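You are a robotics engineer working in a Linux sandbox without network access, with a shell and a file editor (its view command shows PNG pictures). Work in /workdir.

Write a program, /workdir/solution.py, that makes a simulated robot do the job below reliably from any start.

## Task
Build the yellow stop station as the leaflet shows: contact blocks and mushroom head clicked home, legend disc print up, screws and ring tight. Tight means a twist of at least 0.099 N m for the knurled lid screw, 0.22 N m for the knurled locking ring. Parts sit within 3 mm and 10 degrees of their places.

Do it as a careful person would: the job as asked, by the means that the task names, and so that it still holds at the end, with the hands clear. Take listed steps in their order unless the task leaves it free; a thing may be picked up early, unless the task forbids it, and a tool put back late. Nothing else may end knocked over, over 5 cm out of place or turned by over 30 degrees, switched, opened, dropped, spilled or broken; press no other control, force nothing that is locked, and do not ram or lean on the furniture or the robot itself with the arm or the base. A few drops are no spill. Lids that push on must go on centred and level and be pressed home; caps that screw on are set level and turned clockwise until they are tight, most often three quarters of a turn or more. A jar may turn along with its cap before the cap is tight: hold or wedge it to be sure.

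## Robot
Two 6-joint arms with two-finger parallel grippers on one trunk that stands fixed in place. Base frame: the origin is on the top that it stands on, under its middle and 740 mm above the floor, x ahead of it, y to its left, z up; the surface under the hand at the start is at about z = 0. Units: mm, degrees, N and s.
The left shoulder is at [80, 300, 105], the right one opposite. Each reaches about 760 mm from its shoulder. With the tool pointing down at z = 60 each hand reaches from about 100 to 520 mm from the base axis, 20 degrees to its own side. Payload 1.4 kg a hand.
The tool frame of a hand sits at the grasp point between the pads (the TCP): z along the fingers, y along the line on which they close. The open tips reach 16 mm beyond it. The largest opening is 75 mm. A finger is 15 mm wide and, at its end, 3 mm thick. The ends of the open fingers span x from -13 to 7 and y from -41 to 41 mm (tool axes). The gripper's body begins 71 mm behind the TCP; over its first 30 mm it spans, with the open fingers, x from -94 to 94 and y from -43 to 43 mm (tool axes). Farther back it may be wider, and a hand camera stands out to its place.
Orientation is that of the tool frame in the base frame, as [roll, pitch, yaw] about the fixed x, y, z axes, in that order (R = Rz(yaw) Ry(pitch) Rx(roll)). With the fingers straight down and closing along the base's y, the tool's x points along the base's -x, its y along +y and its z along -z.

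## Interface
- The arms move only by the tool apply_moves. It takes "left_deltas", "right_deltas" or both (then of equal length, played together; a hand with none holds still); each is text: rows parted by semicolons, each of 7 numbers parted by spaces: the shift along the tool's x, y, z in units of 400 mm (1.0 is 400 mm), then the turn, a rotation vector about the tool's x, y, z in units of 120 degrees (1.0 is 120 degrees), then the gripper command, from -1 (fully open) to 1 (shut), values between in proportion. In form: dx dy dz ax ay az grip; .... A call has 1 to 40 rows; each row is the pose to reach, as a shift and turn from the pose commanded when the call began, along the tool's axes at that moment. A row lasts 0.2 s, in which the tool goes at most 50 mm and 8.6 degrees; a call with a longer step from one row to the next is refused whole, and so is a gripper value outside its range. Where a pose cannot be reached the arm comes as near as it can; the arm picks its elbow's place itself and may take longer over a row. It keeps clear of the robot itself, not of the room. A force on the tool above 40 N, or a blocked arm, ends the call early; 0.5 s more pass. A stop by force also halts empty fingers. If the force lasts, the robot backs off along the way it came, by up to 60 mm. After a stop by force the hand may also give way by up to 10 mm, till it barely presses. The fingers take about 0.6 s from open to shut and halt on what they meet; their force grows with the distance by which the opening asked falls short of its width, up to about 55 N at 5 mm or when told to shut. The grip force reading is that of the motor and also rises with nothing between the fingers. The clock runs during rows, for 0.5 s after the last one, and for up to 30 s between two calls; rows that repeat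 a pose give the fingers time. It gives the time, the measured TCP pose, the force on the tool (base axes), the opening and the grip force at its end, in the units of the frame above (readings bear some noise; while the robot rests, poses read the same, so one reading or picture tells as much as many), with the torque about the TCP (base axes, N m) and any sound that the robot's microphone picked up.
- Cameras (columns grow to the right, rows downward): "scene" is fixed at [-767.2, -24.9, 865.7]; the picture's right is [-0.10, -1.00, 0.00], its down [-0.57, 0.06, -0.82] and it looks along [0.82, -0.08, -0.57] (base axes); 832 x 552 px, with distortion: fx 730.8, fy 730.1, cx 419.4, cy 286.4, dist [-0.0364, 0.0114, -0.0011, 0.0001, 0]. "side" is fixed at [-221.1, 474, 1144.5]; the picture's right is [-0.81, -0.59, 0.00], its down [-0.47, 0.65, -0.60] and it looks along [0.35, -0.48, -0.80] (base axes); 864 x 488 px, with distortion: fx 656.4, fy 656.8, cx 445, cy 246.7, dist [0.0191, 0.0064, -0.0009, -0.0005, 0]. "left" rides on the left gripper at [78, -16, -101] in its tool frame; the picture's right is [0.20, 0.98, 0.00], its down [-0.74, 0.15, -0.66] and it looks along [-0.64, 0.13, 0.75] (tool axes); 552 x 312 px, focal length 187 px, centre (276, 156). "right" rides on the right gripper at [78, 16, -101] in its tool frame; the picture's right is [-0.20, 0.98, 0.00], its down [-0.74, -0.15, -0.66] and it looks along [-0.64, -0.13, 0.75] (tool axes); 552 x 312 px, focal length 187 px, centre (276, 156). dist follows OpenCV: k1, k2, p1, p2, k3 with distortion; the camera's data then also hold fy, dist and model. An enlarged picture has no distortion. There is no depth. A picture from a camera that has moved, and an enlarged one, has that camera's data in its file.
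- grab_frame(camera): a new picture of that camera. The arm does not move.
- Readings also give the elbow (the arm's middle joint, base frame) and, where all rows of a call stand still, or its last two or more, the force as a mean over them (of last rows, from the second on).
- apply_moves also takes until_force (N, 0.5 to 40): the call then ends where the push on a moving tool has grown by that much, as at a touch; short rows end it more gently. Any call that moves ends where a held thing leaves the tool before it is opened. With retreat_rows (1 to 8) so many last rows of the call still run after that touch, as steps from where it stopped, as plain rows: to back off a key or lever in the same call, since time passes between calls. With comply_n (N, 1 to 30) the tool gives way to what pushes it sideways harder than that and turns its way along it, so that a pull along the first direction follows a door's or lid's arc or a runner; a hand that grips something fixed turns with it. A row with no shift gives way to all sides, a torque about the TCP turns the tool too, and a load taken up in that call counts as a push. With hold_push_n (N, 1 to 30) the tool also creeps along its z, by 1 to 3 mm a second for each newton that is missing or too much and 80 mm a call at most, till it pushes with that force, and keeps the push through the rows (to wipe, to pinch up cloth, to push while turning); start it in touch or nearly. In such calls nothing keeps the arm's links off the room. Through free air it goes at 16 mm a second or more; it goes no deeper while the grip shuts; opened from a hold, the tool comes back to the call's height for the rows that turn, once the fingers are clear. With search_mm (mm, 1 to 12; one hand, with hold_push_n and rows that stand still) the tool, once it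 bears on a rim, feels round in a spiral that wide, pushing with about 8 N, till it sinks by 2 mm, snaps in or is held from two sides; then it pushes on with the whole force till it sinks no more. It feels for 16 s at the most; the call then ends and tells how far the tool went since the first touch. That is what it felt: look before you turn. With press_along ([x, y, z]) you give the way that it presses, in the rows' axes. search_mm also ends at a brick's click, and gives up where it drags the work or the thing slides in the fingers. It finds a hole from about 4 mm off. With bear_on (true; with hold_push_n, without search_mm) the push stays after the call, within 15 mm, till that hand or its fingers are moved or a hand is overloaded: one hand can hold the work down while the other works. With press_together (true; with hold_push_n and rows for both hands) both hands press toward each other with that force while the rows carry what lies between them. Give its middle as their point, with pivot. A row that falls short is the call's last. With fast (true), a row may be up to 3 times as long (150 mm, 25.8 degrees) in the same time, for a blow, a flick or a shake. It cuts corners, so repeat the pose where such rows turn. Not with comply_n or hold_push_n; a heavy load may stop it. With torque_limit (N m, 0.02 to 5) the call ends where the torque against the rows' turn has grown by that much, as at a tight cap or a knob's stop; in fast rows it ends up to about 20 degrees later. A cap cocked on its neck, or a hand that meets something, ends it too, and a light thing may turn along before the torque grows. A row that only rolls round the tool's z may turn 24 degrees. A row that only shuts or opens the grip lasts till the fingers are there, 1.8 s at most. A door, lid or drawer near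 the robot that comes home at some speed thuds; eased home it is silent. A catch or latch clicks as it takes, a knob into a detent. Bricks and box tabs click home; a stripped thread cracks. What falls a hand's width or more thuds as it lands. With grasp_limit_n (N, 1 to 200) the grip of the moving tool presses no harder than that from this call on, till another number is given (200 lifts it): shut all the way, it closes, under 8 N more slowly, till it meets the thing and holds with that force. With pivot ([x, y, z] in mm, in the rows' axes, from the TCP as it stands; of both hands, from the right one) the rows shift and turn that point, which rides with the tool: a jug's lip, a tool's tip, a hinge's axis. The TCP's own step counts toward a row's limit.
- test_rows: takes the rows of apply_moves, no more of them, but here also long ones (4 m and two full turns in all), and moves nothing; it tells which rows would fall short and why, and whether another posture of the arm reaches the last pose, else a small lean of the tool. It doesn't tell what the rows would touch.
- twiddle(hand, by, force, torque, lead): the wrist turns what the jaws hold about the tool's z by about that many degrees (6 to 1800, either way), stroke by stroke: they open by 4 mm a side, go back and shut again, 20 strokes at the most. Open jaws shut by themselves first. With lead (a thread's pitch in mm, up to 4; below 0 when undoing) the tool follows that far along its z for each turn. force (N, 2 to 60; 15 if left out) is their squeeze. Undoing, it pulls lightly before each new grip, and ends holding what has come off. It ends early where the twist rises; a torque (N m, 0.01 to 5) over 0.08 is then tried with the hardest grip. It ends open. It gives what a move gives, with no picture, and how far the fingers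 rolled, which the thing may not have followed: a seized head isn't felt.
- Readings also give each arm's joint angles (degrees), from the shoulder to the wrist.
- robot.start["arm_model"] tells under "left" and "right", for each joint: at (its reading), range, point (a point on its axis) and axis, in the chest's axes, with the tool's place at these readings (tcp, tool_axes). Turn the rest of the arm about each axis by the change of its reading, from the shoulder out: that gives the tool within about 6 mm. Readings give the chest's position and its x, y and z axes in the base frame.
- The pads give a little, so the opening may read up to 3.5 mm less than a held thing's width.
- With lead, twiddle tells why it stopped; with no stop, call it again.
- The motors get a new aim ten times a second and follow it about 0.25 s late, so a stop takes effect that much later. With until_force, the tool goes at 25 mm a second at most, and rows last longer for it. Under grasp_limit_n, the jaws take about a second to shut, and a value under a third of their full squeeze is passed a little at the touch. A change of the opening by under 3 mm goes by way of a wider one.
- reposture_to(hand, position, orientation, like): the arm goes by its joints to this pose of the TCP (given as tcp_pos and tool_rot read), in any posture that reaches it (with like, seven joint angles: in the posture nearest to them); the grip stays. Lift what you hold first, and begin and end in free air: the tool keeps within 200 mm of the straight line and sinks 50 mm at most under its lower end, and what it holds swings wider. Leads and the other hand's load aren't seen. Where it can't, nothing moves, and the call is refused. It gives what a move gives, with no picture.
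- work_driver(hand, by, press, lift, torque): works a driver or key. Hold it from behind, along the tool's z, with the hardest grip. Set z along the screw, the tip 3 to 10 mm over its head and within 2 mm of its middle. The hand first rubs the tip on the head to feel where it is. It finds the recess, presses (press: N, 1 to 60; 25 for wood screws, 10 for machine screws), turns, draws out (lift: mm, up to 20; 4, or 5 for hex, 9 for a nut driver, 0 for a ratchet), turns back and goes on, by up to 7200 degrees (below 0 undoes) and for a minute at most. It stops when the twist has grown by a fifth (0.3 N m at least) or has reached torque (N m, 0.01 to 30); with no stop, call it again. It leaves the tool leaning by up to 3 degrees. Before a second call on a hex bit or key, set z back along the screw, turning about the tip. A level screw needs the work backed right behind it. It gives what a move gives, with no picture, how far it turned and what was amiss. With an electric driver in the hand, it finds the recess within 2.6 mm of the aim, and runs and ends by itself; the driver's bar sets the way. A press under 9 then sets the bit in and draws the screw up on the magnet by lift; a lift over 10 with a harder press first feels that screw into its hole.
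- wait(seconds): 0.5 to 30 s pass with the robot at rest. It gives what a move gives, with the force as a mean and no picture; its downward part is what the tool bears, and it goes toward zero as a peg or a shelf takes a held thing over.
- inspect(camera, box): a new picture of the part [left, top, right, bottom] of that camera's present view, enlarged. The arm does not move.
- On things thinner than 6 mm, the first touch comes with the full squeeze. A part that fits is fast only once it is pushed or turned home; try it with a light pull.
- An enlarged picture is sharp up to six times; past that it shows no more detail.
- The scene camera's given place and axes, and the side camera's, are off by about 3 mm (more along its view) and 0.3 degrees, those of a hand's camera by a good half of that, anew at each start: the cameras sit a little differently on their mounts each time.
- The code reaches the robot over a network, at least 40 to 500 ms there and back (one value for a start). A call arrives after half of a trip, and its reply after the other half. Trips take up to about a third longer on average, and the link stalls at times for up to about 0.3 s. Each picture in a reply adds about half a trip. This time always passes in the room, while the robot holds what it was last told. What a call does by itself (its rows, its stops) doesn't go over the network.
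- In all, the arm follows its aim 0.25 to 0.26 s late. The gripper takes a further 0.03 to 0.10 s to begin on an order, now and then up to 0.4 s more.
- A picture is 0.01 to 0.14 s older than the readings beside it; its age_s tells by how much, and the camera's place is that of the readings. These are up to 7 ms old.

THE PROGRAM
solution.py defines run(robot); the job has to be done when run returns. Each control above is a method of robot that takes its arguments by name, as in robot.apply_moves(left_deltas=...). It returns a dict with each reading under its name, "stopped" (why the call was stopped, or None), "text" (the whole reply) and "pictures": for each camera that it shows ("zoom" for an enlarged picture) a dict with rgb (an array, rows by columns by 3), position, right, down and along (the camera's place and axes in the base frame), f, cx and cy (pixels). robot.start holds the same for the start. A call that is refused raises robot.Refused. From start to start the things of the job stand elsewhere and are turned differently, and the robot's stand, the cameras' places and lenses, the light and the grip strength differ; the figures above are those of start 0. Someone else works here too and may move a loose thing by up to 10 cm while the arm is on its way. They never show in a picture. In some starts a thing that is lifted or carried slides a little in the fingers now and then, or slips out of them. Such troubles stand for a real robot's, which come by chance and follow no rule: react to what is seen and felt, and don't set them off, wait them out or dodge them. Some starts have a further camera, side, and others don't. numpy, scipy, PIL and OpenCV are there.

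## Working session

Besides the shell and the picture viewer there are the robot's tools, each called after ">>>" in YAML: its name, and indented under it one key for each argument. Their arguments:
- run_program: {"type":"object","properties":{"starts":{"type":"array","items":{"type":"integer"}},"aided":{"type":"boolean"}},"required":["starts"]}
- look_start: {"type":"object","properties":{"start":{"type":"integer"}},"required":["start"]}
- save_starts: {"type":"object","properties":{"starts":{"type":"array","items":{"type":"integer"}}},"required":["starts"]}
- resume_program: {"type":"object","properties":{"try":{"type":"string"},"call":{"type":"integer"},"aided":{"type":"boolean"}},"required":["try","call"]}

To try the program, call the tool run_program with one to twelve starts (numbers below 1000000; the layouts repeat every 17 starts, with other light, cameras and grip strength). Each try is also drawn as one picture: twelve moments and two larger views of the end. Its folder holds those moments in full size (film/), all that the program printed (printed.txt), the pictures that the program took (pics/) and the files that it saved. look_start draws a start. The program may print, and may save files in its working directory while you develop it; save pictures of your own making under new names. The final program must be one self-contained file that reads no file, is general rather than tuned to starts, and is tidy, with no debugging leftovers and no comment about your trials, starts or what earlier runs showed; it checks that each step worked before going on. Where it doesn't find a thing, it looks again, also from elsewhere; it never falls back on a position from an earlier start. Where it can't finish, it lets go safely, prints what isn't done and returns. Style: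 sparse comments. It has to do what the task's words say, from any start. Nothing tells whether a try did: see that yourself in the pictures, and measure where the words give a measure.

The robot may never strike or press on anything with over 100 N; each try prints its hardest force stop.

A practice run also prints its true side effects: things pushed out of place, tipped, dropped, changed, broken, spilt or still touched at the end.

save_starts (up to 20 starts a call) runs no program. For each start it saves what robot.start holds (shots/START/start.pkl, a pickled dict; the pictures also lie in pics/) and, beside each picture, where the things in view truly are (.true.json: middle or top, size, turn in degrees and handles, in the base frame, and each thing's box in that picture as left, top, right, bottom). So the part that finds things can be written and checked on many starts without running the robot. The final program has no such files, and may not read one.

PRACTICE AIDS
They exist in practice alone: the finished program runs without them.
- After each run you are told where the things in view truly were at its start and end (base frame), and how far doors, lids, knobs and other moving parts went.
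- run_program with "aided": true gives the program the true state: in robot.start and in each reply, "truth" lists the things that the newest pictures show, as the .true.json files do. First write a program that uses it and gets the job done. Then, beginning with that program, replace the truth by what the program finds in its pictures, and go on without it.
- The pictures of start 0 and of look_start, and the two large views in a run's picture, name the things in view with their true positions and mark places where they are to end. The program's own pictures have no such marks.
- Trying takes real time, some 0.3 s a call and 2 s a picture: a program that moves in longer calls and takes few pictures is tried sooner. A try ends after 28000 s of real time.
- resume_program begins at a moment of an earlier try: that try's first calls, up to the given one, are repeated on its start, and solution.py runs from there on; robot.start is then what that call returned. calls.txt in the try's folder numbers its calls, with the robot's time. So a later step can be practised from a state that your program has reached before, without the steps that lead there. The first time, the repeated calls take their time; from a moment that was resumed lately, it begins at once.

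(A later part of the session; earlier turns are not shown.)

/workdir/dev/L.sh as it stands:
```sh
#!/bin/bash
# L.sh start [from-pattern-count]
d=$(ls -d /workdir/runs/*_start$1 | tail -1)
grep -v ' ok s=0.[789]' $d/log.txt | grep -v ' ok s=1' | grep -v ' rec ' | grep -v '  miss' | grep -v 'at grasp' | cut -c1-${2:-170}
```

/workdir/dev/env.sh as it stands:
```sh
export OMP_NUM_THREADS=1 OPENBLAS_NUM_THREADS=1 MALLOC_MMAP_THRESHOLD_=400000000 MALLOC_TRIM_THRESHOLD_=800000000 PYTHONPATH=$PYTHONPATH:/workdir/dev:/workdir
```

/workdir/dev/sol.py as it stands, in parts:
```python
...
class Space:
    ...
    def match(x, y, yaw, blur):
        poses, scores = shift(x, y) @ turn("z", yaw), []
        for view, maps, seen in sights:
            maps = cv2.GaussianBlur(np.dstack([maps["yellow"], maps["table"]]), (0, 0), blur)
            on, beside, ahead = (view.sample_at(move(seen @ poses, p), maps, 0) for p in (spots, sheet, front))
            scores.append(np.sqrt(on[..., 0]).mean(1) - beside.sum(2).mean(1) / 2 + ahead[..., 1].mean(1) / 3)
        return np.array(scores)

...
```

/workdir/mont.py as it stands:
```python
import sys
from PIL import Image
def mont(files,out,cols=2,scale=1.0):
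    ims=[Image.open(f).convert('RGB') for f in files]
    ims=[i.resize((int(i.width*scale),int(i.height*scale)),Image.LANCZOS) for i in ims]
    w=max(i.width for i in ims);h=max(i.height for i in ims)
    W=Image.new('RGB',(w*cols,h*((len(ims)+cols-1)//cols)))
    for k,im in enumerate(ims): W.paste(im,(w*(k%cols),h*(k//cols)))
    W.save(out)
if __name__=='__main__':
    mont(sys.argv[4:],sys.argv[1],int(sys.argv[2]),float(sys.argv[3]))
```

```bash
cd /workdir && . dev/env.sh; ls runs/024_start1026/fits | sed -n '120,130p' | tr '\n' ' '; F=runs/024_start1026/fits; G=runs/024_start1033/fits; n=$(ls $G | tail -1); ls $G | tail -4; python3 mont.py /tmp/m.png 3 0.8 $F/124.jpg $F/126.jpg $F/127.jpg $F/136.jpg $F/143.jpg $F/144.jpg $(ls $G/* | tail -3); grep -n -A12 'target 0 10.0' runs/024_start1026/log.txt | cut -c1-150;  grep -B12 'lowered 11.5 \[-3.52' runs/024_start1026/log.txt | cut -c1-150
```

```text
120.jpg 121.jpg 122.jpg 123.jpg 124.jpg 125.jpg 126.jpg 127.jpg 128.jpg 129.jpg 130.jpg 080.jpg
081.jpg
082.jpg
083.jpg
237:  target 0 10.0
238-  fit115 left base ok s=0.86 z=2.1 len=572 [ 0.96  0.01 -0.9  -0.02 -0.06  0.16]
239-  fit116 left grommet(held) ok s=0.82 z=0.7 len=97 [ 0.1   0.05  0.08 -0.02 -0.    0.03]
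240-  fit117 left base ok s=0.77 z=1.8 len=618 [ 0.18  1.09  0.25  0.02  0.01 -0.05]
241-  fit118 left grommet(held) ok s=0.82 z=0.5 len=94 [0.05 0.03 0.04 0.   0.07 0.01]
242-  fit119 left base ok s=0.78 z=0.6 len=633 [ 0.28  0.54 -0.01  0.01 -0.01 -0.05]
243-  fit120 left grommet(held) ok s=0.86 z=0.3 len=55 [ 0.02  0.01  0.02  0.    0.08 -0.  ]
244-  miss [ 0.68 -0.27 23.54  0.06  0.23  0.18]
245-  fit121 left base ok s=0.79 z=0.3 len=634 [ 0.08  0.08 -0.03  0.   -0.01 -0.  ]
246-  fit122 left grommet(held) ok s=0.85 z=0.2 len=51 [ 0.02  0.01  0.02  0.01  0.06 -0.01]
247-  miss [ 0.87 -0.26 22.25  0.12  0.03  0.18]
248-  fit123 left base ok s=0.79 z=0.5 len=625 [-0.11 -0.26  0.07 -0.    0.    0.03]
249-  fit124 left grommet(held) ok s=0.84 z=0.3 len=59 [0.04 0.01 0.03 0.01 0.03 0.  ]
  fit118 left grommet(held) ok s=0.82 z=0.5 len=94 [0.05 0.03 0.04 0.   0.07 0.01]
  fit119 left base ok s=0.78 z=0.6 len=633 [ 0.28  0.54 -0.01  0.01 -0.01 -0.05]
  fit120 left grommet(held) ok s=0.86 z=0.3 len=55 [ 0.02  0.01  0.02  0.    0.08 -0.  ]
  miss [ 0.68 -0.27 23.54  0.06  0.23  0.18]
  fit121 left base ok s=0.79 z=0.3 len=634 [ 0.08  0.08 -0.03  0.   -0.01 -0.  ]
  fit122 left grommet(held) ok s=0.85 z=0.2 len=51 [ 0.02  0.01  0.02  0.01  0.06 -0.01]
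  miss [ 0.87 -0.26 22.25  0.12  0.03  0.18]
  fit123 left base ok s=0.79 z=0.5 len=625 [-0.11 -0.26  0.07 -0.    0.    0.03]
  fit124 left grommet(held) ok s=0.84 z=0.3 len=59 [0.04 0.01 0.03 0.01 0.03 0.  ]
  miss [-0.65  0.63 24.    0.24  0.3  -0.24]
  fit125 left base ok s=0.76 z=1.5 len=637 [ 0.46  0.89 -0.24  0.   -0.01 -0.1 ]
  fit126 left grommet(held) ok s=0.73 z=0.2 len=35 [-0.01  0.   -0.01  0.03  0.    0.01]
  lowered 11.5 [-3.52 -1.54 14.33  0.09  1.06  0.56] False
```

View /tmp/m.png

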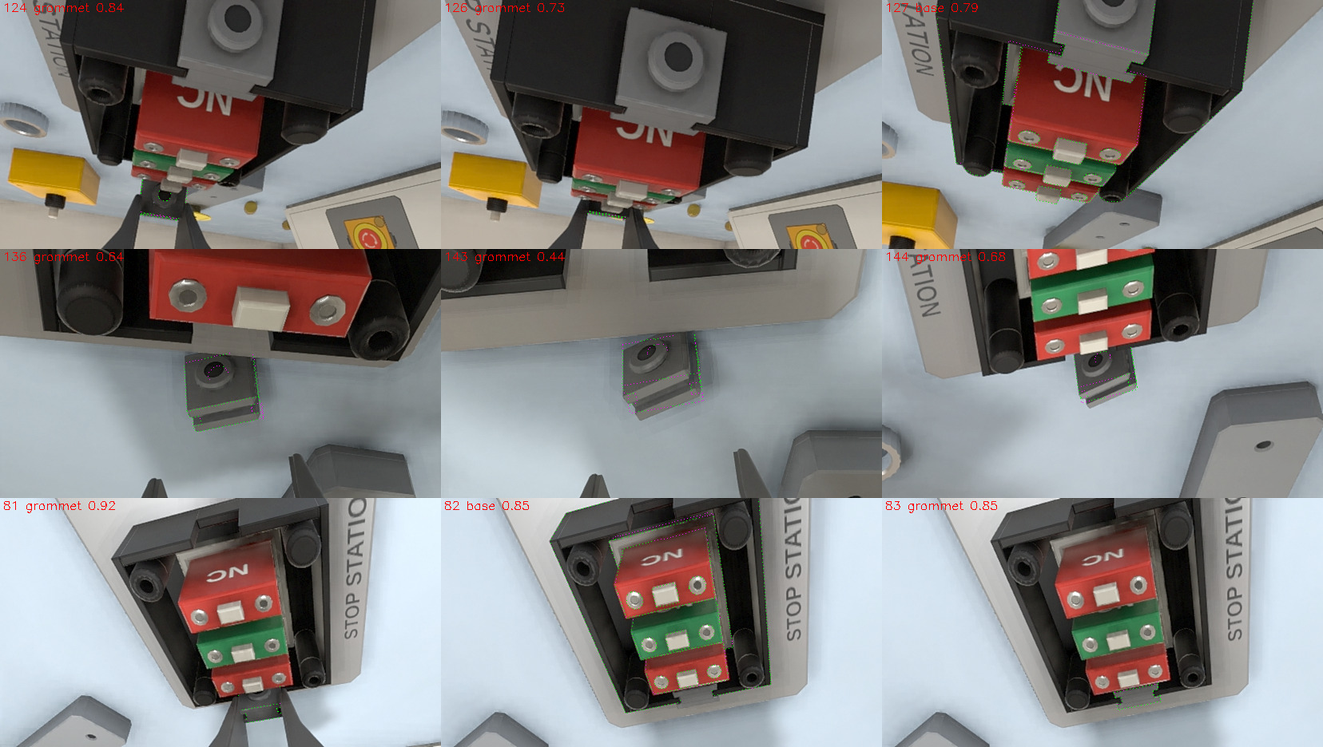

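```bash
cd /workdir && dev/L.sh 1029 150 | awk '/DONE lid/{exit} {print}' | grep -v 'ok s=0.6' | head -70; echo ======; dev/L.sh 1035 | awk '/DONE screw/{n++} n>=1' | head -40
```

```text
START 1029 layout 9 ['scene', 'side']
  leaflet [603.59  86.76 -91.42] [1.18 0.59]
SURVEY 9 [-1. -1.  0.] t=24 n=65 base 0/0 lid 2/0 lege 1/0 mush 1/0 red  2/1 red  1/0 gree 2/0 scre 2/0 scre 1/0 grom 1/0 grom 1/0 ring 0/0 hold 6/9 l
CHECKPOINT 65 survey t=58
  plan red block [185.71   0.06   0.08] left total 4.7 direct lean 12 w 33.6 0.0 None tilt 0.00
  shut 33.0 33.6 57.9
  target 0 4.3
  SOUND left 120.4 ['heard: snap']
  press 14 F [1.13, -0.18, 12.9] z 55.9 ['heard: snap']
  lowered 0 [ 0.25  0.05  0.16 -0.03  0.16  0.23] True
CHECKPOINT 104 DONE red block t=126
  plan green block [288.16 382.76  -0.01] left total 4.1 direct lean 12 w 33.6 0.0 None tilt 0.00
  shut 32.9 33.6 57.5
  target 0 4.0
  SOUND left 182.9 ['heard: snap']
  press 14 F [0.36, -1.16, 12.72] z 57.1 ['heard: snap']
  lowered 0 [-0.06  0.19  0.27 -0.34  0.32  0.33] True
CHECKPOINT 141 DONE green block t=188
  plan red block [203.79 255.43  -0.  ] left total 8.2 direct lean -12 w 33.6 0.4 None tilt 0.00
  shut 32.7 33.6 57.7
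  target 0 7.5
TROUBLE the red block doesn't come in line with its place t=246
  target 0 7.7
  SOUND left 283.1 ['heard: snap']
  press 14 F [1.63, -2.08, 14.22] z 57.3 ['heard: snap']
  lowered 0 [ 0.03 -0.03  0.19 -0.27  0.34  0.14] True
CHECKPOINT 199 DONE red block t=289
  plan grommet [452.22 149.68  -0.  ] left total 4.4 direct lean 12 w 21 0.0 None tilt 0.00
  shut 19.8 21 58.2
  target 1 3.8
  lowered 11.5 [ 0.2  -1.93 17.83 -0.92  0.38  0.26] False
  lowered 11.5 [ 0.09 -2.01 17.66 -1.03  0.4   0.2 ] False
  lowered 11.5 [-0.   -2.15 17.58 -1.07  0.39  0.17] False
TROUBLE the grommet doesn't go in t=355
  target 1 3.8
  lowered 11.5 [ 0.11  0.01 10.76 -0.13  0.09  0.09] False
    best_of grommet [0.75 0.77 0.71 0.36 0.45 0.43 0.33 0.26 0.22]
  height grommet 0.77 [ 0.7   0.13  1.6  -0.13  0.71  0.05]
CHECKPOINT 262 DONE grommet t=387
  plan grommet [203.44 319.03  -0.  ] left total 4.3 direct lean 12 w 21 0.0 None tilt 0.00
  shut 20.2 21 58.5
  target 0 4.1
  fit161 left grommet(held) ok LOOSE s=0.86 z=0.5 len=83 [-1.15 -0.49 -0.34 -1.14  1.25  0.11]
  lowered 11.5 [ 0.22 -1.89 17.66 -0.81  0.21 -0.11] False
  lowered 11.5 [ 0.19 -2.09 17.7  -0.87  0.23 -0.13] False
  lowered 11.5 [ 0.19 -2.26 17.69 -0.99  0.28 -0.15] False
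TROUBLE the grommet doesn't go in t=454
  target 0 4.1
  lowered 11.5 [ 0.67 -2.42 17.8  -0.79  0.14  0.02] False
  lowered 11.5 [ 0.48 -2.79 17.69 -1.1   0.33  0.15] False
  lowered 11.5 [ 0.5  -2.98 17.77 -1.17  0.33  0.22] False
TROUBLE the grommet doesn't go in t=491
  target 0 4.1
  lowered 11.5 [ 0.56  0.1  11.79 -0.16  0.08  0.17] False
    best_of grommet [0.95 0.95 0.94 0.39 0.45 0.45 0.24 0.26 0.25]
  height grommet 0.95 [ 1.09 -0.08  1.74 -0.37  0.82 -0.61]
CHECKPOINT 346 DONE grommet t=533
  plan lid [ 321.14 -209.1     0.02] left total 4.8 direct lean 32 w 20.6 0.0 None tilt -0.00
  shut 20.7 20.6 57.6
  target 0 4.5
  press 15 F [0.17, 1.47, 14.52] z 90.8 []
  lowered 0 [ 0.9   0.63  0.24 -0.01 -0.08  0.18] False
======
CHECKPOINT 346 DONE screw t=670
  plan screw [ 734.97 -283.26    7.71] right total 40.7 via table lean -25 w 3.4 6.0 (0, 3) tilt 0.50
  shut 0.1 3.4 36.8
TROUBLE the screw was not grasped t=706
  plan screw [ 734.96 -284.28    7.67] right total 41.5 via table lean 40 w 3.4 6.0 (-5, 3) tilt -0.50
  fit151 right screw ok LOOSE s=0.75 z=1.3 len=60 [ 0.11 -4.58  2.24 -0.26 -0.    0.01]
TROUBLE a pose is out of reach t=733
  GONE screw [ 736.49 -292.81    7.6 ] right
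  plan screw [ 736.11 -283.08    7.7 ] right total 41.6 via table lean 40 w 3.4 6.0 (-5, 3) tilt -0.50
  fit154 right screw ok LOOSE s=0.75 z=1.3 len=59 [-0.31 -3.41  3.41 -0.16 -0.01 -0.  ]
TROUBLE a pose is out of reach t=752
  plan screw [ 741.1  -281.99    7.58] right total 42.6 via table lean 40 w 3.4 6.0 (-10, 3) tilt -0.50
  fit155 right screw ok LOOSE s=0.92 z=1.7 len=81 [ 0.81  3.23 -1.89  0.37  0.1   0.04]
  shut 0.0 3.4 41.0
TROUBLE the screw was not grasped t=786
TROUBLE no grasp brings the screw to its place t=789
TROUBLE no grasp brings the screw to its place t=799
TROUBLE no grasp brings the screw to its place t=799
TROUBLE no grasp brings the screw to its place t=799
TROUBLE no grasp brings the screw to its place t=799
END 7 t=830 cpu 112 rss 201
```

```bash
cd /workdir && dev/L.sh 1025 150 | awk '/DONE lid/{n++} n>=1' | grep -v 'ok s=0.6' | grep -v stroke | head -70; echo ======; dev/L.sh 1032 | awk '/DONE screw/{n++} n>=2' | head -20
```

```text
CHECKPOINT 249 DONE lid t=359
  plan screw [ 462.89 -205.6     7.7 ] right total 16.2 via table lean 12 w 15.4 0.0 None tilt 0.00
  fit114 right screw BAD s=0.00 z=0.0 len=114 [ 0.  0.  0. -0.  0.  0.]
TROUBLE the screw is not where it should be t=366
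  plan screw [ 376.04 -207.48    7.73] right total 15.9 via table lean 12 w 15.4 0.0 None tilt -0.00
  shut 14.8 15.4 50.3
  target table [ 324.  -253.2    7.7] 14.8 rest 14.0
  plan screw [ 323.34 -252.3     7.66] right total 8.8 direct lean -35 w 15.4 0.0 None tilt -0.00
  shut 14.7 15.4 49.6
  target 1 7.0
  fit132 right base ok s=0.58 z=1.3 len=241 [ 0.07 -0.86  0.19 -0.03  0.07 -0.11]
  lowered 27.6 [ 1.73  0.32 34.15  0.2  -0.84 -0.01] False
  fit134 right base ok s=0.51 z=0.8 len=240 [-0.18  0.38  0.08 -0.03  0.03  0.14]
  lowered 27.6 [ 2.11  0.85 33.99  0.33 -1.07 -0.21] False
  fit136 right base BAD s=0.39 z=1.0 len=239 [-0.01 -0.11  0.18 -0.04  0.06  0.02]
TROUBLE the base is not where it should be t=455
  target 1 6.8
  lowered 27.6 [-1.98  0.78 27.28  0.07  0.1   0.23] False
  fit146 right base ok LOOSE s=0.69 z=1.1 len=269 [-1.49  0.29  0.32  0.01  0.   -0.82]
  lowered 14 [-0.72  0.14 11.24 -0.1   0.1   0.78] False
    best_of screw [0.65 0.68 0.74 0.41 0.35 0.31 0.25 0.29 0.24 0.21 0.2  0.19 0.17 0.17 0.23]
  height screw 0.74 [-0.35  0.1   3.4   0.11  0.08 -0.02]
  STOP right 636.8 stopped in row 6 (right hand): the torque grew by the amount asked; the commanded pose is now the measured one [] [2.0, 2.8, 1.8]
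  wring [0.06 0.13 0.08 0.11 0.12 0.15 0.14 0.16 0.14 0.09 0.23 0.22] z 90.7
    best_of screw [0.86 0.86 0.87 0.86 0.22 0.23 0.31 0.3  0.21 0.16 0.1  0.1  0.06 0.07 0.05]
  height screw 0.87 [ 0.24 -0.88  3.14  0.66  0.34 -0.01]
CHECKPOINT 441 DONE screw t=657
  plan screw [ 454.54 -521.93    7.7 ] right total 9.2 direct lean -35 w 15.4 0.0 None tilt -0.00
  shut 14.6 15.4 49.8
  target 0 6.9
  fit182 right screw(held) ok LOOSE s=0.89 z=0.5 len=111 [ 1.08  0.18  0.12 -2.01 -1.96  0.  ]
  fit185 right base ok LOOSE s=0.72 z=0.8 len=383 [-0.62 -0.2  -0.16  0.02 -0.09 -0.04]
  lowered 27.6 [ 3.1   0.11 29.79 -0.14 -0.74 -0.01] False
  lowered 14 [ 3.15 -0.04 14.93  0.07 -0.69  0.06] False
    best_of screw [0.58 0.72 0.69 0.49 0.23 0.18 0.32 0.38 0.28 0.29 0.19 0.19 0.18 0.2  0.21]
  height screw 0.72 [-0.09  0.34  3.27  0.66  0.11 -0.05]
  STOP right 814.4 stopped in row 3 (right hand): the torque grew by the amount asked; the commanded pose is now the measured one [] [1.0, 1.5, 2.0]
  wring [0.08 0.19 0.28] z 92.7
    best_of screw [0.86 0.88 0.89 0.87 0.28 0.24 0.32 0.29 0.3  0.19 0.14 0.13 0.15 0.18 0.14]
  height screw 0.89 [ 0.6  -0.89  3.76 -0.18  0.89  0.  ]
CHECKPOINT 527 DONE screw t=827
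  plan legend disc [ 598.68 -342.07   29.98] right total 5.3 direct lean 32 w 56.6 0.0 None tilt 0.00
  shut 55.8 56.6 50.2
  target 0 5.1
  lowered 7.5 [ 0.97 -0.35  7.49  0.   -0.28 -0.24] False
    best_of legend disc [0.94 0.95 0.95 0.2  0.2  0.1  0.06]
  height legend disc 0.95 [-0.13 -0.52  1.52  0.48  0.64 -0.  ]
CHECKPOINT 557 DONE legend disc t=878
  plan ring [212.81  61.18   0.  ] right total 4.8 direct lean 12 w 31.3 0.0 None tilt -0.00
  fit220 right ring ok LOOSE s=0.83 z=0.8 len=22 [ 1.96  1.98  0.16 -0.02 -0.02 -0.  ]
  shut 34.5 31.3 49.8
  fit222 right ring(held) BAD s=0.25 z=3.1 len=115 [-0.1   0.12  0.01  5.1   1.9  -0.  ]
    best_of ring [0.41 0.27 0.41 0.44 0.41 0.31 0.25 0.44 0.24 0.29 0.22 0.34 0.38 0.27 0.3  0.2  0.28 0.3  0.38 0.42 0.36 0.37 0.27 0.24 0.41 0.33 0.
  fit223 right ring(held) ok s=0.48 z=1.7 len=108 [  1.37   0.01  -1.63  -4.61 -10.9   -0.02]
  fit224 right ring(held) ok s=0.48 z=0.2 len=107 [ 0.01  0.1  -0.02 -0.4   0.27 -0.  ]
  target 0 6.0
  fit225 right base ok s=0.57 z=1.0 len=590 [-0.46  0.03 -0.39  0.01  0.07  0.03]
  fit226 right ring(held) BAD s=0.25 z=0.4 len=95 [-0.01  0.06 -0.01  0.01 -0.22  0.  ]
    best_of ring [0.28 0.35 0.35 0.22 0.28 0.28 0.3  0.22 0.21 0.19 0.35 0.24 0.2  0.26 0.27 0.29 0.33 0.29 0.21 0.22 0.16 0.11 0.29 0.3  0.21 0.29 0.
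  fit227 right ring(held) ok s=0.35 z=1.7 len=99 [-0.18 -3.48  0.66 -5.03  7.98 -0.01]
TROUBLE the ring is not where it should be t=909
  target table [120.   4.   0.] inf rest 10.7
TROUBLE the ring can't be set down as it is held t=909
  target table [120.   4.   0.] inf rest 10.7
TROUBLE the ring can't be set down as it is held t=909
  target table [120.   4.   0.] inf rest 10.7
TROUBLE the ring can't be set down as it is held t=909
  target table [120.   4.   0.] inf rest 10.7
TROUBLE the ring can't be set down as it is held t=909
  target table [120.   4.   0.] inf rest 10.7
======
CHECKPOINT 466 DONE screw t=830
  plan legend disc [ 496.32 -381.19   29.95] right total 2.9 direct lean 12 w 56.6 0.0 None tilt -0.00
  fit168 right legend disc BAD s=0.43 z=2.3 len=180 [-1.44 -1.34 -1.05 -0.    0.03 -0.07]
TROUBLE the legend disc is not where it should be t=840
  plan legend disc [ 493.83 -384.03   30.  ] right total 2.9 direct lean 12 w 56.6 0.0 None tilt 0.00
  fit170 right legend disc BAD s=0.36 z=2.7 len=175 [ 0.95  1.39 -1.52  0.1   0.16  0.19]
  fit171 right legend disc BAD s=0.44 z=1.9 len=175 [ 1.63 -0.18 -1.2   0.03  0.11  0.01]
TROUBLE the legend disc has been moved t=844
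  plan legend disc [ 493.92 -384.09   30.  ] right total 2.9 direct lean 12 w 56.6 0.0 None tilt 0.00
  fit173 right legend disc BAD s=0.46 z=1.6 len=178 [ 0.76  0.5  -0.91  0.01  0.07  0.08]
  fit174 right legend disc BAD s=0.49 z=1.3 len=177 [ 1.61 -0.27 -0.84 -0.01  0.06  0.  ]
TROUBLE the legend disc has been moved t=848
  plan legend disc [ 494.   -384.14   30.  ] right total 2.9 direct lean 12 w 56.6 0.0 None tilt 0.00
  fit176 right legend disc BAD s=0.40 z=1.7 len=177 [ 0.48  0.21 -1.06  0.01  0.1   0.04]
  fit177 right legend disc BAD s=0.46 z=1.4 len=175 [ 1.49  0.02 -0.9  -0.01  0.08  0.01]
TROUBLE the legend disc has been moved t=851
  plan legend disc [ 494.06 -384.16   30.  ] right total 2.9 direct lean 12 w 56.6 0.0 None tilt 0.00
  fit179 right legend disc BAD s=0.42 z=1.9 len=178 [ 0.66  0.75 -1.11  0.03  0.11  0.11]
  fit180 right legend disc BAD s=0.48 z=1.6 len=177 [ 1.53 -0.14 -1.    0.01  0.09  0.01]
TROUBLE the legend disc has been moved t=855
```

```bash
cd /workdir && . dev/env.sh; F=runs/024_start1025/fits; G=runs/024_start1032/fits; H=runs/024_start1035/fits; python3 mont.py /tmp/m.png 3 0.8 $F/132.jpg $F/136.jpg $F/220.jpg $G/168.jpg $G/177.jpg $H/148.jpg $H/151.jpg $H/155.jpg $H/150.jpg; grep -n ' rec .*ring' runs/024_start1025/log.txt | head -30; grep SURVEY runs/024_*/log.txt; grep -n 'ring' runs/024_start1025/log.txt | grep fit | head -8;  grep 'disc' runs/024_start1032/log.txt | head -12
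```

```text
21:    rec scene ring [ 579. -252.   10.] merit 0.00 
22:    rec scene ring [ 603. -291.   10.] merit 0.00 
23:    rec scene ring [ 234. -426.   10.] merit 0.00 
38:    rec side ring [ 585. -306.   10.] merit 0.00 
39:    rec side ring [ 567. -264.   10.] merit 0.00 
40:    rec side ring [ 177. -552.   10.] merit 0.00 
47:    rec right ring [ 603. -303.   10.] merit 0.00 
48:    rec right ring [ 570. -249.   10.] merit 0.00 
49:    rec right ring [ 666. -378.   10.] merit 0.00 
51:    rec right ring [-42. 252.  10.] merit 0.00 
52:    rec right ring [204.  78.  10.] merit 0.76 [210.96  63.44  -0.24]
418:    rec right ring [212.81  61.18   4.98] merit 0.00 
runs/024_start1021/log.txt:SURVEY 1 [-3.  1. -0.] t=86 n=101 base 0/0 lid 1/0 lege 1/0 mush 1/0 red  1/0 red  1/0 gree 2/0 scre 2/0 scre 1/0 grom 2/0 grom 2/0 ring 3/0 hold 9/10 leaf 5/1
runs/024_start1025/log.txt:SURVEY 5 [ 2. -1.  0.] t=54 n=60 base 0/0 lid 1/0 lege 1/0 mush 1/0 red  1/0 red  1/0 gree 0/0 scre 0/0 scre 1/0 grom 0/0 grom 1/0 ring 663/0 WRONG hold 8/10 leaf 6/0
runs/024_start1026/log.txt:SURVEY 6 [ 6. -2.  0.] t=60 n=49 base 0/0 lid 1/90 WRONG lege 0/0 mush 1/0 red  0/0 red  1/0 gree 1/0 scre 0/0 scre 2/0 grom 1/0 grom 3/1 ring 1/0 hold 7/8 leaf 2/0
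runs/024_start1028/log.txt:SURVEY 8 [ 7. -7.  0.] t=20 n=57 base 0/0 lid 1/0 lege 1/0 mush 0/0 red  1/0 red  1/0 gree 1/0 scre 0/0 scre 1/0 grom 0/0 grom 1/0 ring 0/0 hold 4/5 leaf 17/2 WRONG
runs/024_start1029/log.txt:SURVEY 9 [-1. -1.  0.] t=24 n=65 base 0/0 lid 2/0 lege 1/0 mush 1/0 red  2/1 red  1/0 gree 2/0 scre 2/0 scre 1/0 grom 1/0 grom 1/0 ring 0/0 hold 6/9 leaf 7/2
runs/024_start1032/log.txt:SURVEY 12 [11. -3.  0.] t=70 n=70 base 0/0 lid 2/0 lege 1/0 mush 1/0 red  2/0 red  1/0 gree 1/0 scre 1/0 scre 1/0 grom 2/0 grom 1/0 ring 1/0 hold 11/14 leaf 8/0
runs/024_start1033/log.txt:SURVEY 13 [-1.  6. -0.] t=50 n=54 base 0/0 lid 1/0 lege 1/0 mush 0/0 red  2/0 red  1/0 gree 1/0 scre 0/0 scre 1/0 grom 1/0 grom 1/0 ring 531/0 WRONG hold 6/7 leaf 5/1
runs/024_start1035/log.txt:SURVEY 15 [ 2. -1. -0.] t=68 n=52 base 0/0 lid 0/0 lege 1/0 mush 1/0 red  1/0 red  1/0 gree 1/0 scre 0/0 scre 1/0 grom 0/0 grom 1/1 ring 1/0 hold 4/6 leaf 12/0
53:  fit019 right ring ok s=0.96 z=0.0 len=21 [ 0.13 -0.51  0.02  0.01 -0.01 -0.  ]
419:  fit219 right ring ok s=0.93 z=3.6 len=17 [ 3.07 -4.28 -0.39 -0.05  0.02 -0.23]
420:  fit220 right ring ok LOOSE s=0.83 z=0.8 len=22 [ 1.96  1.98  0.16 -0.02 -0.02 -0.  ]
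421:  fit221 right ring ok s=0.79 z=0.7 len=23 [-0.47  0.05  0.15 -0.02 -0.01  0.04]
425:  fit222 right ring(held) BAD s=0.25 z=3.1 len=115 [-0.1   0.12  0.01  5.1   1.9  -0.  ]
427:  fit223 right ring(held) ok s=0.48 z=1.7 len=108 [  1.37   0.01  -1.63  -4.61 -10.9   -0.02]
428:  fit224 right ring(held) ok s=0.48 z=0.2 len=107 [ 0.01  0.1  -0.02 -0.4   0.27 -0.  ]
431:  fit226 right ring(held) BAD s=0.25 z=0.4 len=95 [-0.01  0.06 -0.01  0.01 -0.22  0.  ]
    rec scene legend disc [ 267. -429.   31.] merit 0.00 
    rec scene legend disc [ 507. -366.   31.] merit 0.00 
    rec scene legend disc [ 183. -273.   31.] merit 0.00 
    rec right legend disc [ 492. -381.   31.] merit 0.94 [ 498.66 -383.51   30.46]
  fit009 right legend disc ok s=0.90 z=0.7 len=179 [-0.55  0.07  0.67  0.17 -0.38  0.02]
  plan legend disc [ 496.32 -381.19   29.95] right total 2.9 direct lean 12 w 56.6 0.0 None tilt -0.00
    rec right legend disc [ 496.32 -381.19   30.95] merit 0.00 
  fit168 right legend disc BAD s=0.43 z=2.3 len=180 [-1.44 -1.34 -1.05 -0.    0.03 -0.07]
TROUBLE the legend disc is not where it should be t=840
    rec scene legend disc [ 504. -372.   31.] merit 0.82 [ 493.65 -383.98   30.04]
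  fit169 scene legend disc ok s=0.75 z=0.1 len=149 [ 0.33 -0.08 -0.13  0.    0.01  0.  ]
  plan legend disc [ 493.83 -384.03   30.  ] right total 2.9 direct lean 12 w 56.6 0.0 None tilt 0.00
```

View /tmp/m.png

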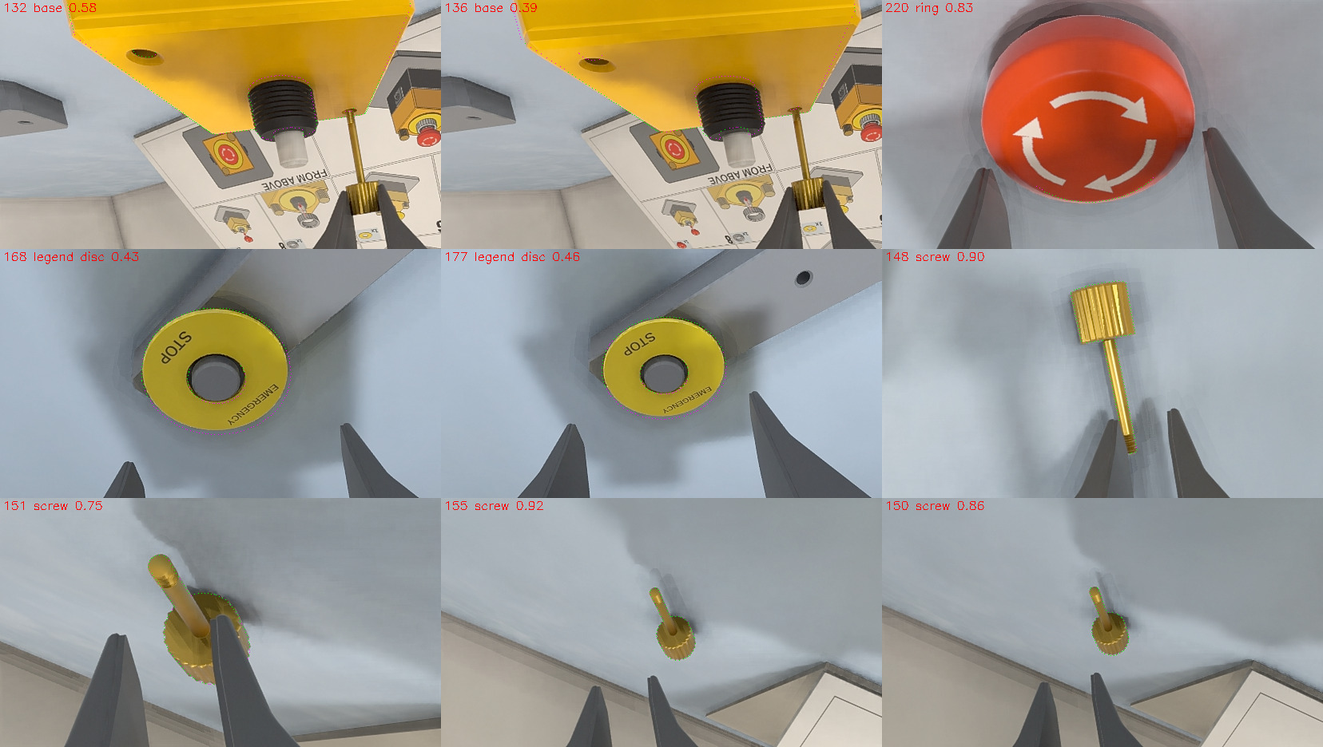

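```bash
cd /workdir && for r in 023_start3 024_start1028 024_start1029 024_start1032; do echo $r; grep -E 'stroke|wring' runs/$r/log.txt | awk '/stroke/{printf "%s:%s ", $2, $(NF-1)} /wring/{print "\n   ", $0}' | tr -d '[]' | cut -c1-250; done; grep -A3 wring runs/024_start1028/log.txt | grep base; cat dev/x4.py | head -60
```

```text
023_start3
243:0.04 486:0.05 729:0.05 972:0.07 1215:0.03 1449:-0.1 
      wring 0.06 0.13 0.19 0.23 z 92.0
243:0.06 486:0.11 729:0.06 972:0.06 1215:0.07 1452:-0.08 
      wring 0.07 0.01 0.04 0.1  0.11 0.17 0.12 0.18 0.13 0.08 0.18 0.17 0.34 z 92.8
243:0.08 486:0.07 729:0.08 972:0.13 1215:0.1 1458:0.06 1701:0.09 1944:0.08 2163:-0.16 
      wring -0.01  0.18  0.1   0.21  0.25  0.33  0.29  0.28  0.43 z 93.8
024_start1028
246:0.07 492:0.08 738:0.08 984:0.04 1230:0.01 1443:-0.07 
      wring 0.05 0.06 0.06 0.03 0.09 0.1  0.18 0.09 0.12 0.18 0.26 z 94.4
240:0.08 480:0.08 720:0.07 960:0.04 1200:0.07 1440:0.09 1455:-0.1 
      wring 0.2  0.11 0.22 z 94.1
243:0.07 486:0.06 729:0.09 972:0.1 1215:0.1 1458:0.11 1701:0.11 1944:0.07 2160:-0.22 
      wring 0.18 0.15 0.26 0.21 0.28 0.36 0.37 z 94.5
024_start1029
246:0.12 492:0.08 738:0.06 984:0.08 1230:0.05 1464:-0.06 
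      wring 0.14 0.08 0.13 0.13 0.14 0.15 0.16 0.08 0.22 0.26 z 93.2
243:0.04 486:0.09 729:0.09 972:0.03 1215:0.06 1452:-0.05 
      wring 0.09 0.08 0.22 0.21 z 93.1
243:0.12 486:0.1 729:0.07 972:0.1 1215:0.1 1458:0.1 1701:0.09 1944:0.11 2166:-0.14 
      wring 0.05 0.07 0.07 0.15 0.15 0.13 0.12 0.3  0.24 0.29 0.31 0.37 z 93.6
024_start1032
246:0.08 492:0.07 738:0.09 984:0.05 1230:0.08 1458:-0.08 
      wring -0.11 -0.    0.11  0.12  0.06  0.08  0.11  0.23  0.13  0.15  0.13  0.15  0.19  0.26 z 93.5
252:0.07 504:0.11 756:0.08 1008:0.05 1260:0.01 1473:-0.12 
      wring -0.14 -0.04  0.07  0.17  0.17  0.14  0.17  0.25 z 93.5
  fit137 left base ok s=0.84 z=1.6 len=415 [0.63 0.64 0.14 0.14 0.03 0.25]
  fit179 left base ok s=0.90 z=0.8 len=254 [0.5  0.1  0.13 0.02 0.03 0.05]
  fit217 left base ok s=0.73 z=0.6 len=583 [ 0.2  -0.29  0.12 -0.02  0.01 -0.08]
exec(open('/workdir/dev/x3.py').read())
def x_drop(w,kind,pl):
    th=first(w,kind);arm,pl=fetch(w,th,[pl]);checkpoint(w,'holding',arm,th,pl);goal=offer(w,arm,th,pl)
    arm.sink(goal(pl.release));tell(arm,'sunk');log('  seat',seat_of(w,th,pl));arm.look(w.station,th);log('  seat',seat_of(w,th,pl),tr(arm,th))
    if pl.force:
        for f in (10,20,30):
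            heard=arm.press(th.pose[:3,3],f);arm.look(w.station,th);log('  seat',seat_of(w,th,pl),tr(arm,th))
            if 'heard' in heard: break
    let_go(arm,arm.gap+8);arm.glide(*approach(arm.pose)[2:]);th.loosen(spread(th.pose,0,3,0,0));arm.look(w.station,th);log("  seat",seat_of(w,th,pl),tr(arm,th));tell(arm,'done')
    return arm,th,pl
def run(robot):
    robot=Counting(robot);w,=restore(robot)
    arm,th,pl=x_drop(w,RING,RING_PLACE);checkpoint(w,'ring',arm,th,pl)
    x_fast(w,arm,th,pl,3,31.3,28,8,[2]*10);th.loosen(spread(th.pose,0,4,0,0));arm.look(w.station,th);log('  seat',seat_of(w,th,pl));join(w,th,pl);checkpoint(w,'ring tight')
    arm,th,pl=x_drop(w,HEAD,HEAD_PLACE)
```

```bash
cd /workdir && cat runs/024_*/log.txt runs/023_*/log.txt | python3 -c "
import sys,re,numpy as np,collections
D=collections.defaultdict(list)
for l in sys.stdin:
    m=re.match(r'\s+fit\d+ (\w+) (.*?) (ok|BAD)( LOOSE)? s=([\d.]+) z=([\d.]+) len=(\d+) \[(.*)\]',l)
    if m and m[1] in('left','right'): D[m[2]].append((float(m[5]),float(m[6]),m[3]=='BAD',bool(m[4]),int(m[7])))
for k,v in D.items():
    v=np.array(v);print(k.ljust(22),len(v),'sup',np.percentile(v[:,0],[2,10,50]).round(2),'z',np.percentile(v[:,1],[50,90,98]).round(1),'bad',int(v[:,2].sum()),'loose',int(v[:,3].sum()),'len',np.percentile(v[:,4],[2,50]))
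"; grep -h 'at grasp' runs/024_*/log.txt | tr -d '[]' | awk '{n++; a+=$3^2;b+=$4^2;c+=$5^2} END{print n, sqrt(a/n),sqrt(b/n),sqrt(c/n)}';  grep -h 'miss' runs/024_*/log.txt | tr -d '[]' | awk '{n++; a+=$2^2;b+=$3^2} END{print n, sqrt(a/n),sqrt(b/n)}'; grep -c target runs/024_*/log.txt
```

```text
fingers                24 sup [0.66 0.92 0.96] z [1.1 2.  2.3] bad 1 loose 0 len [184.38 197.5 ]
base                   795 sup [0.64 0.72 0.88] z [0.9 1.7 2.4] bad 1 loose 12 len [210.88 482.  ]
lid                    31 sup [0.42 0.78 0.87] z [1.4 2.4 4. ] bad 1 loose 1 len [328. 411.]
mushroom head          12 sup [0.69 0.75 0.82] z [1.6 2.8 3.1] bad 0 loose 2 len [ 86.14 116.5 ]
ring                   29 sup [0.47 0.52 0.71] z [0.9 2.4 3.2] bad 0 loose 2 len [19.24 88.  ]
red block              59 sup [0.61 0.76 0.93] z [1.8 2.8 3.4] bad 1 loose 1 len [174. 192.]
red block(held)        176 sup [0.75 0.81 0.89] z [0.4 1.  1.4] bad 0 loose 4 len [ 96. 161.]
green block            29 sup [0.71 0.85 0.9 ] z [1.5 2.2 2.5] bad 0 loose 0 len [168.04 191.  ]
green block(held)      68 sup [0.73 0.79 0.86] z [0.5 1.2 1.5] bad 0 loose 0 len [ 91.06 168.  ]
grommet                105 sup [0.11 0.54 0.84] z [1.1 2.3 3.4] bad 11 loose 3 len [ 47. 126.]
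grommet(held)          181 sup [0.72 0.82 0.9 ] z [0.3 0.8 1.4] bad 0 loose 2 len [35. 85.]
lid(held)              52 sup [0.76 0.77 0.87] z [0.6 1.3 1.9] bad 0 loose 0 len [315.1 361.5]
screw                  120 sup [0.52 0.72 0.91] z [1.3 3.  4.1] bad 2 loose 4 len [ 46.32 109.5 ]
screw(held)            129 sup [0.71 0.75 0.86] z [0.3 1.2 2.3] bad 0 loose 5 len [28.24 99.  ]
legend disc            43 sup [0.39 0.44 0.82] z [1.3 2.1 2.6] bad 17 loose 0 len [114.56 171.  ]
legend disc(held)      27 sup [0.75 0.77 0.89] z [0.5 1.1 2. ] bad 0 loose 2 len [103.8 136. ]
ring(held)             24 sup [0.25 0.39 0.7 ] z [0.6 1.7 2.5] bad 2 loose 0 len [67.46 87.  ]
mushroom head(held)    17 sup [0.79 0.8  0.87] z [0.4 1.1 1.6] bad 0 loose 0 len [96. 98.]
118 0.755153 0.765258 1.84982
192 1.23772 0.841195
runs/024_start1021/log.txt:10
runs/024_start1025/log.txt:22
runs/024_start1026/log.txt:9
runs/024_start1028/log.txt:12
runs/024_start1029/log.txt:17
runs/024_start1032/log.txt:12
runs/024_start1033/log.txt:4
runs/024_start1035/log.txt:10
```

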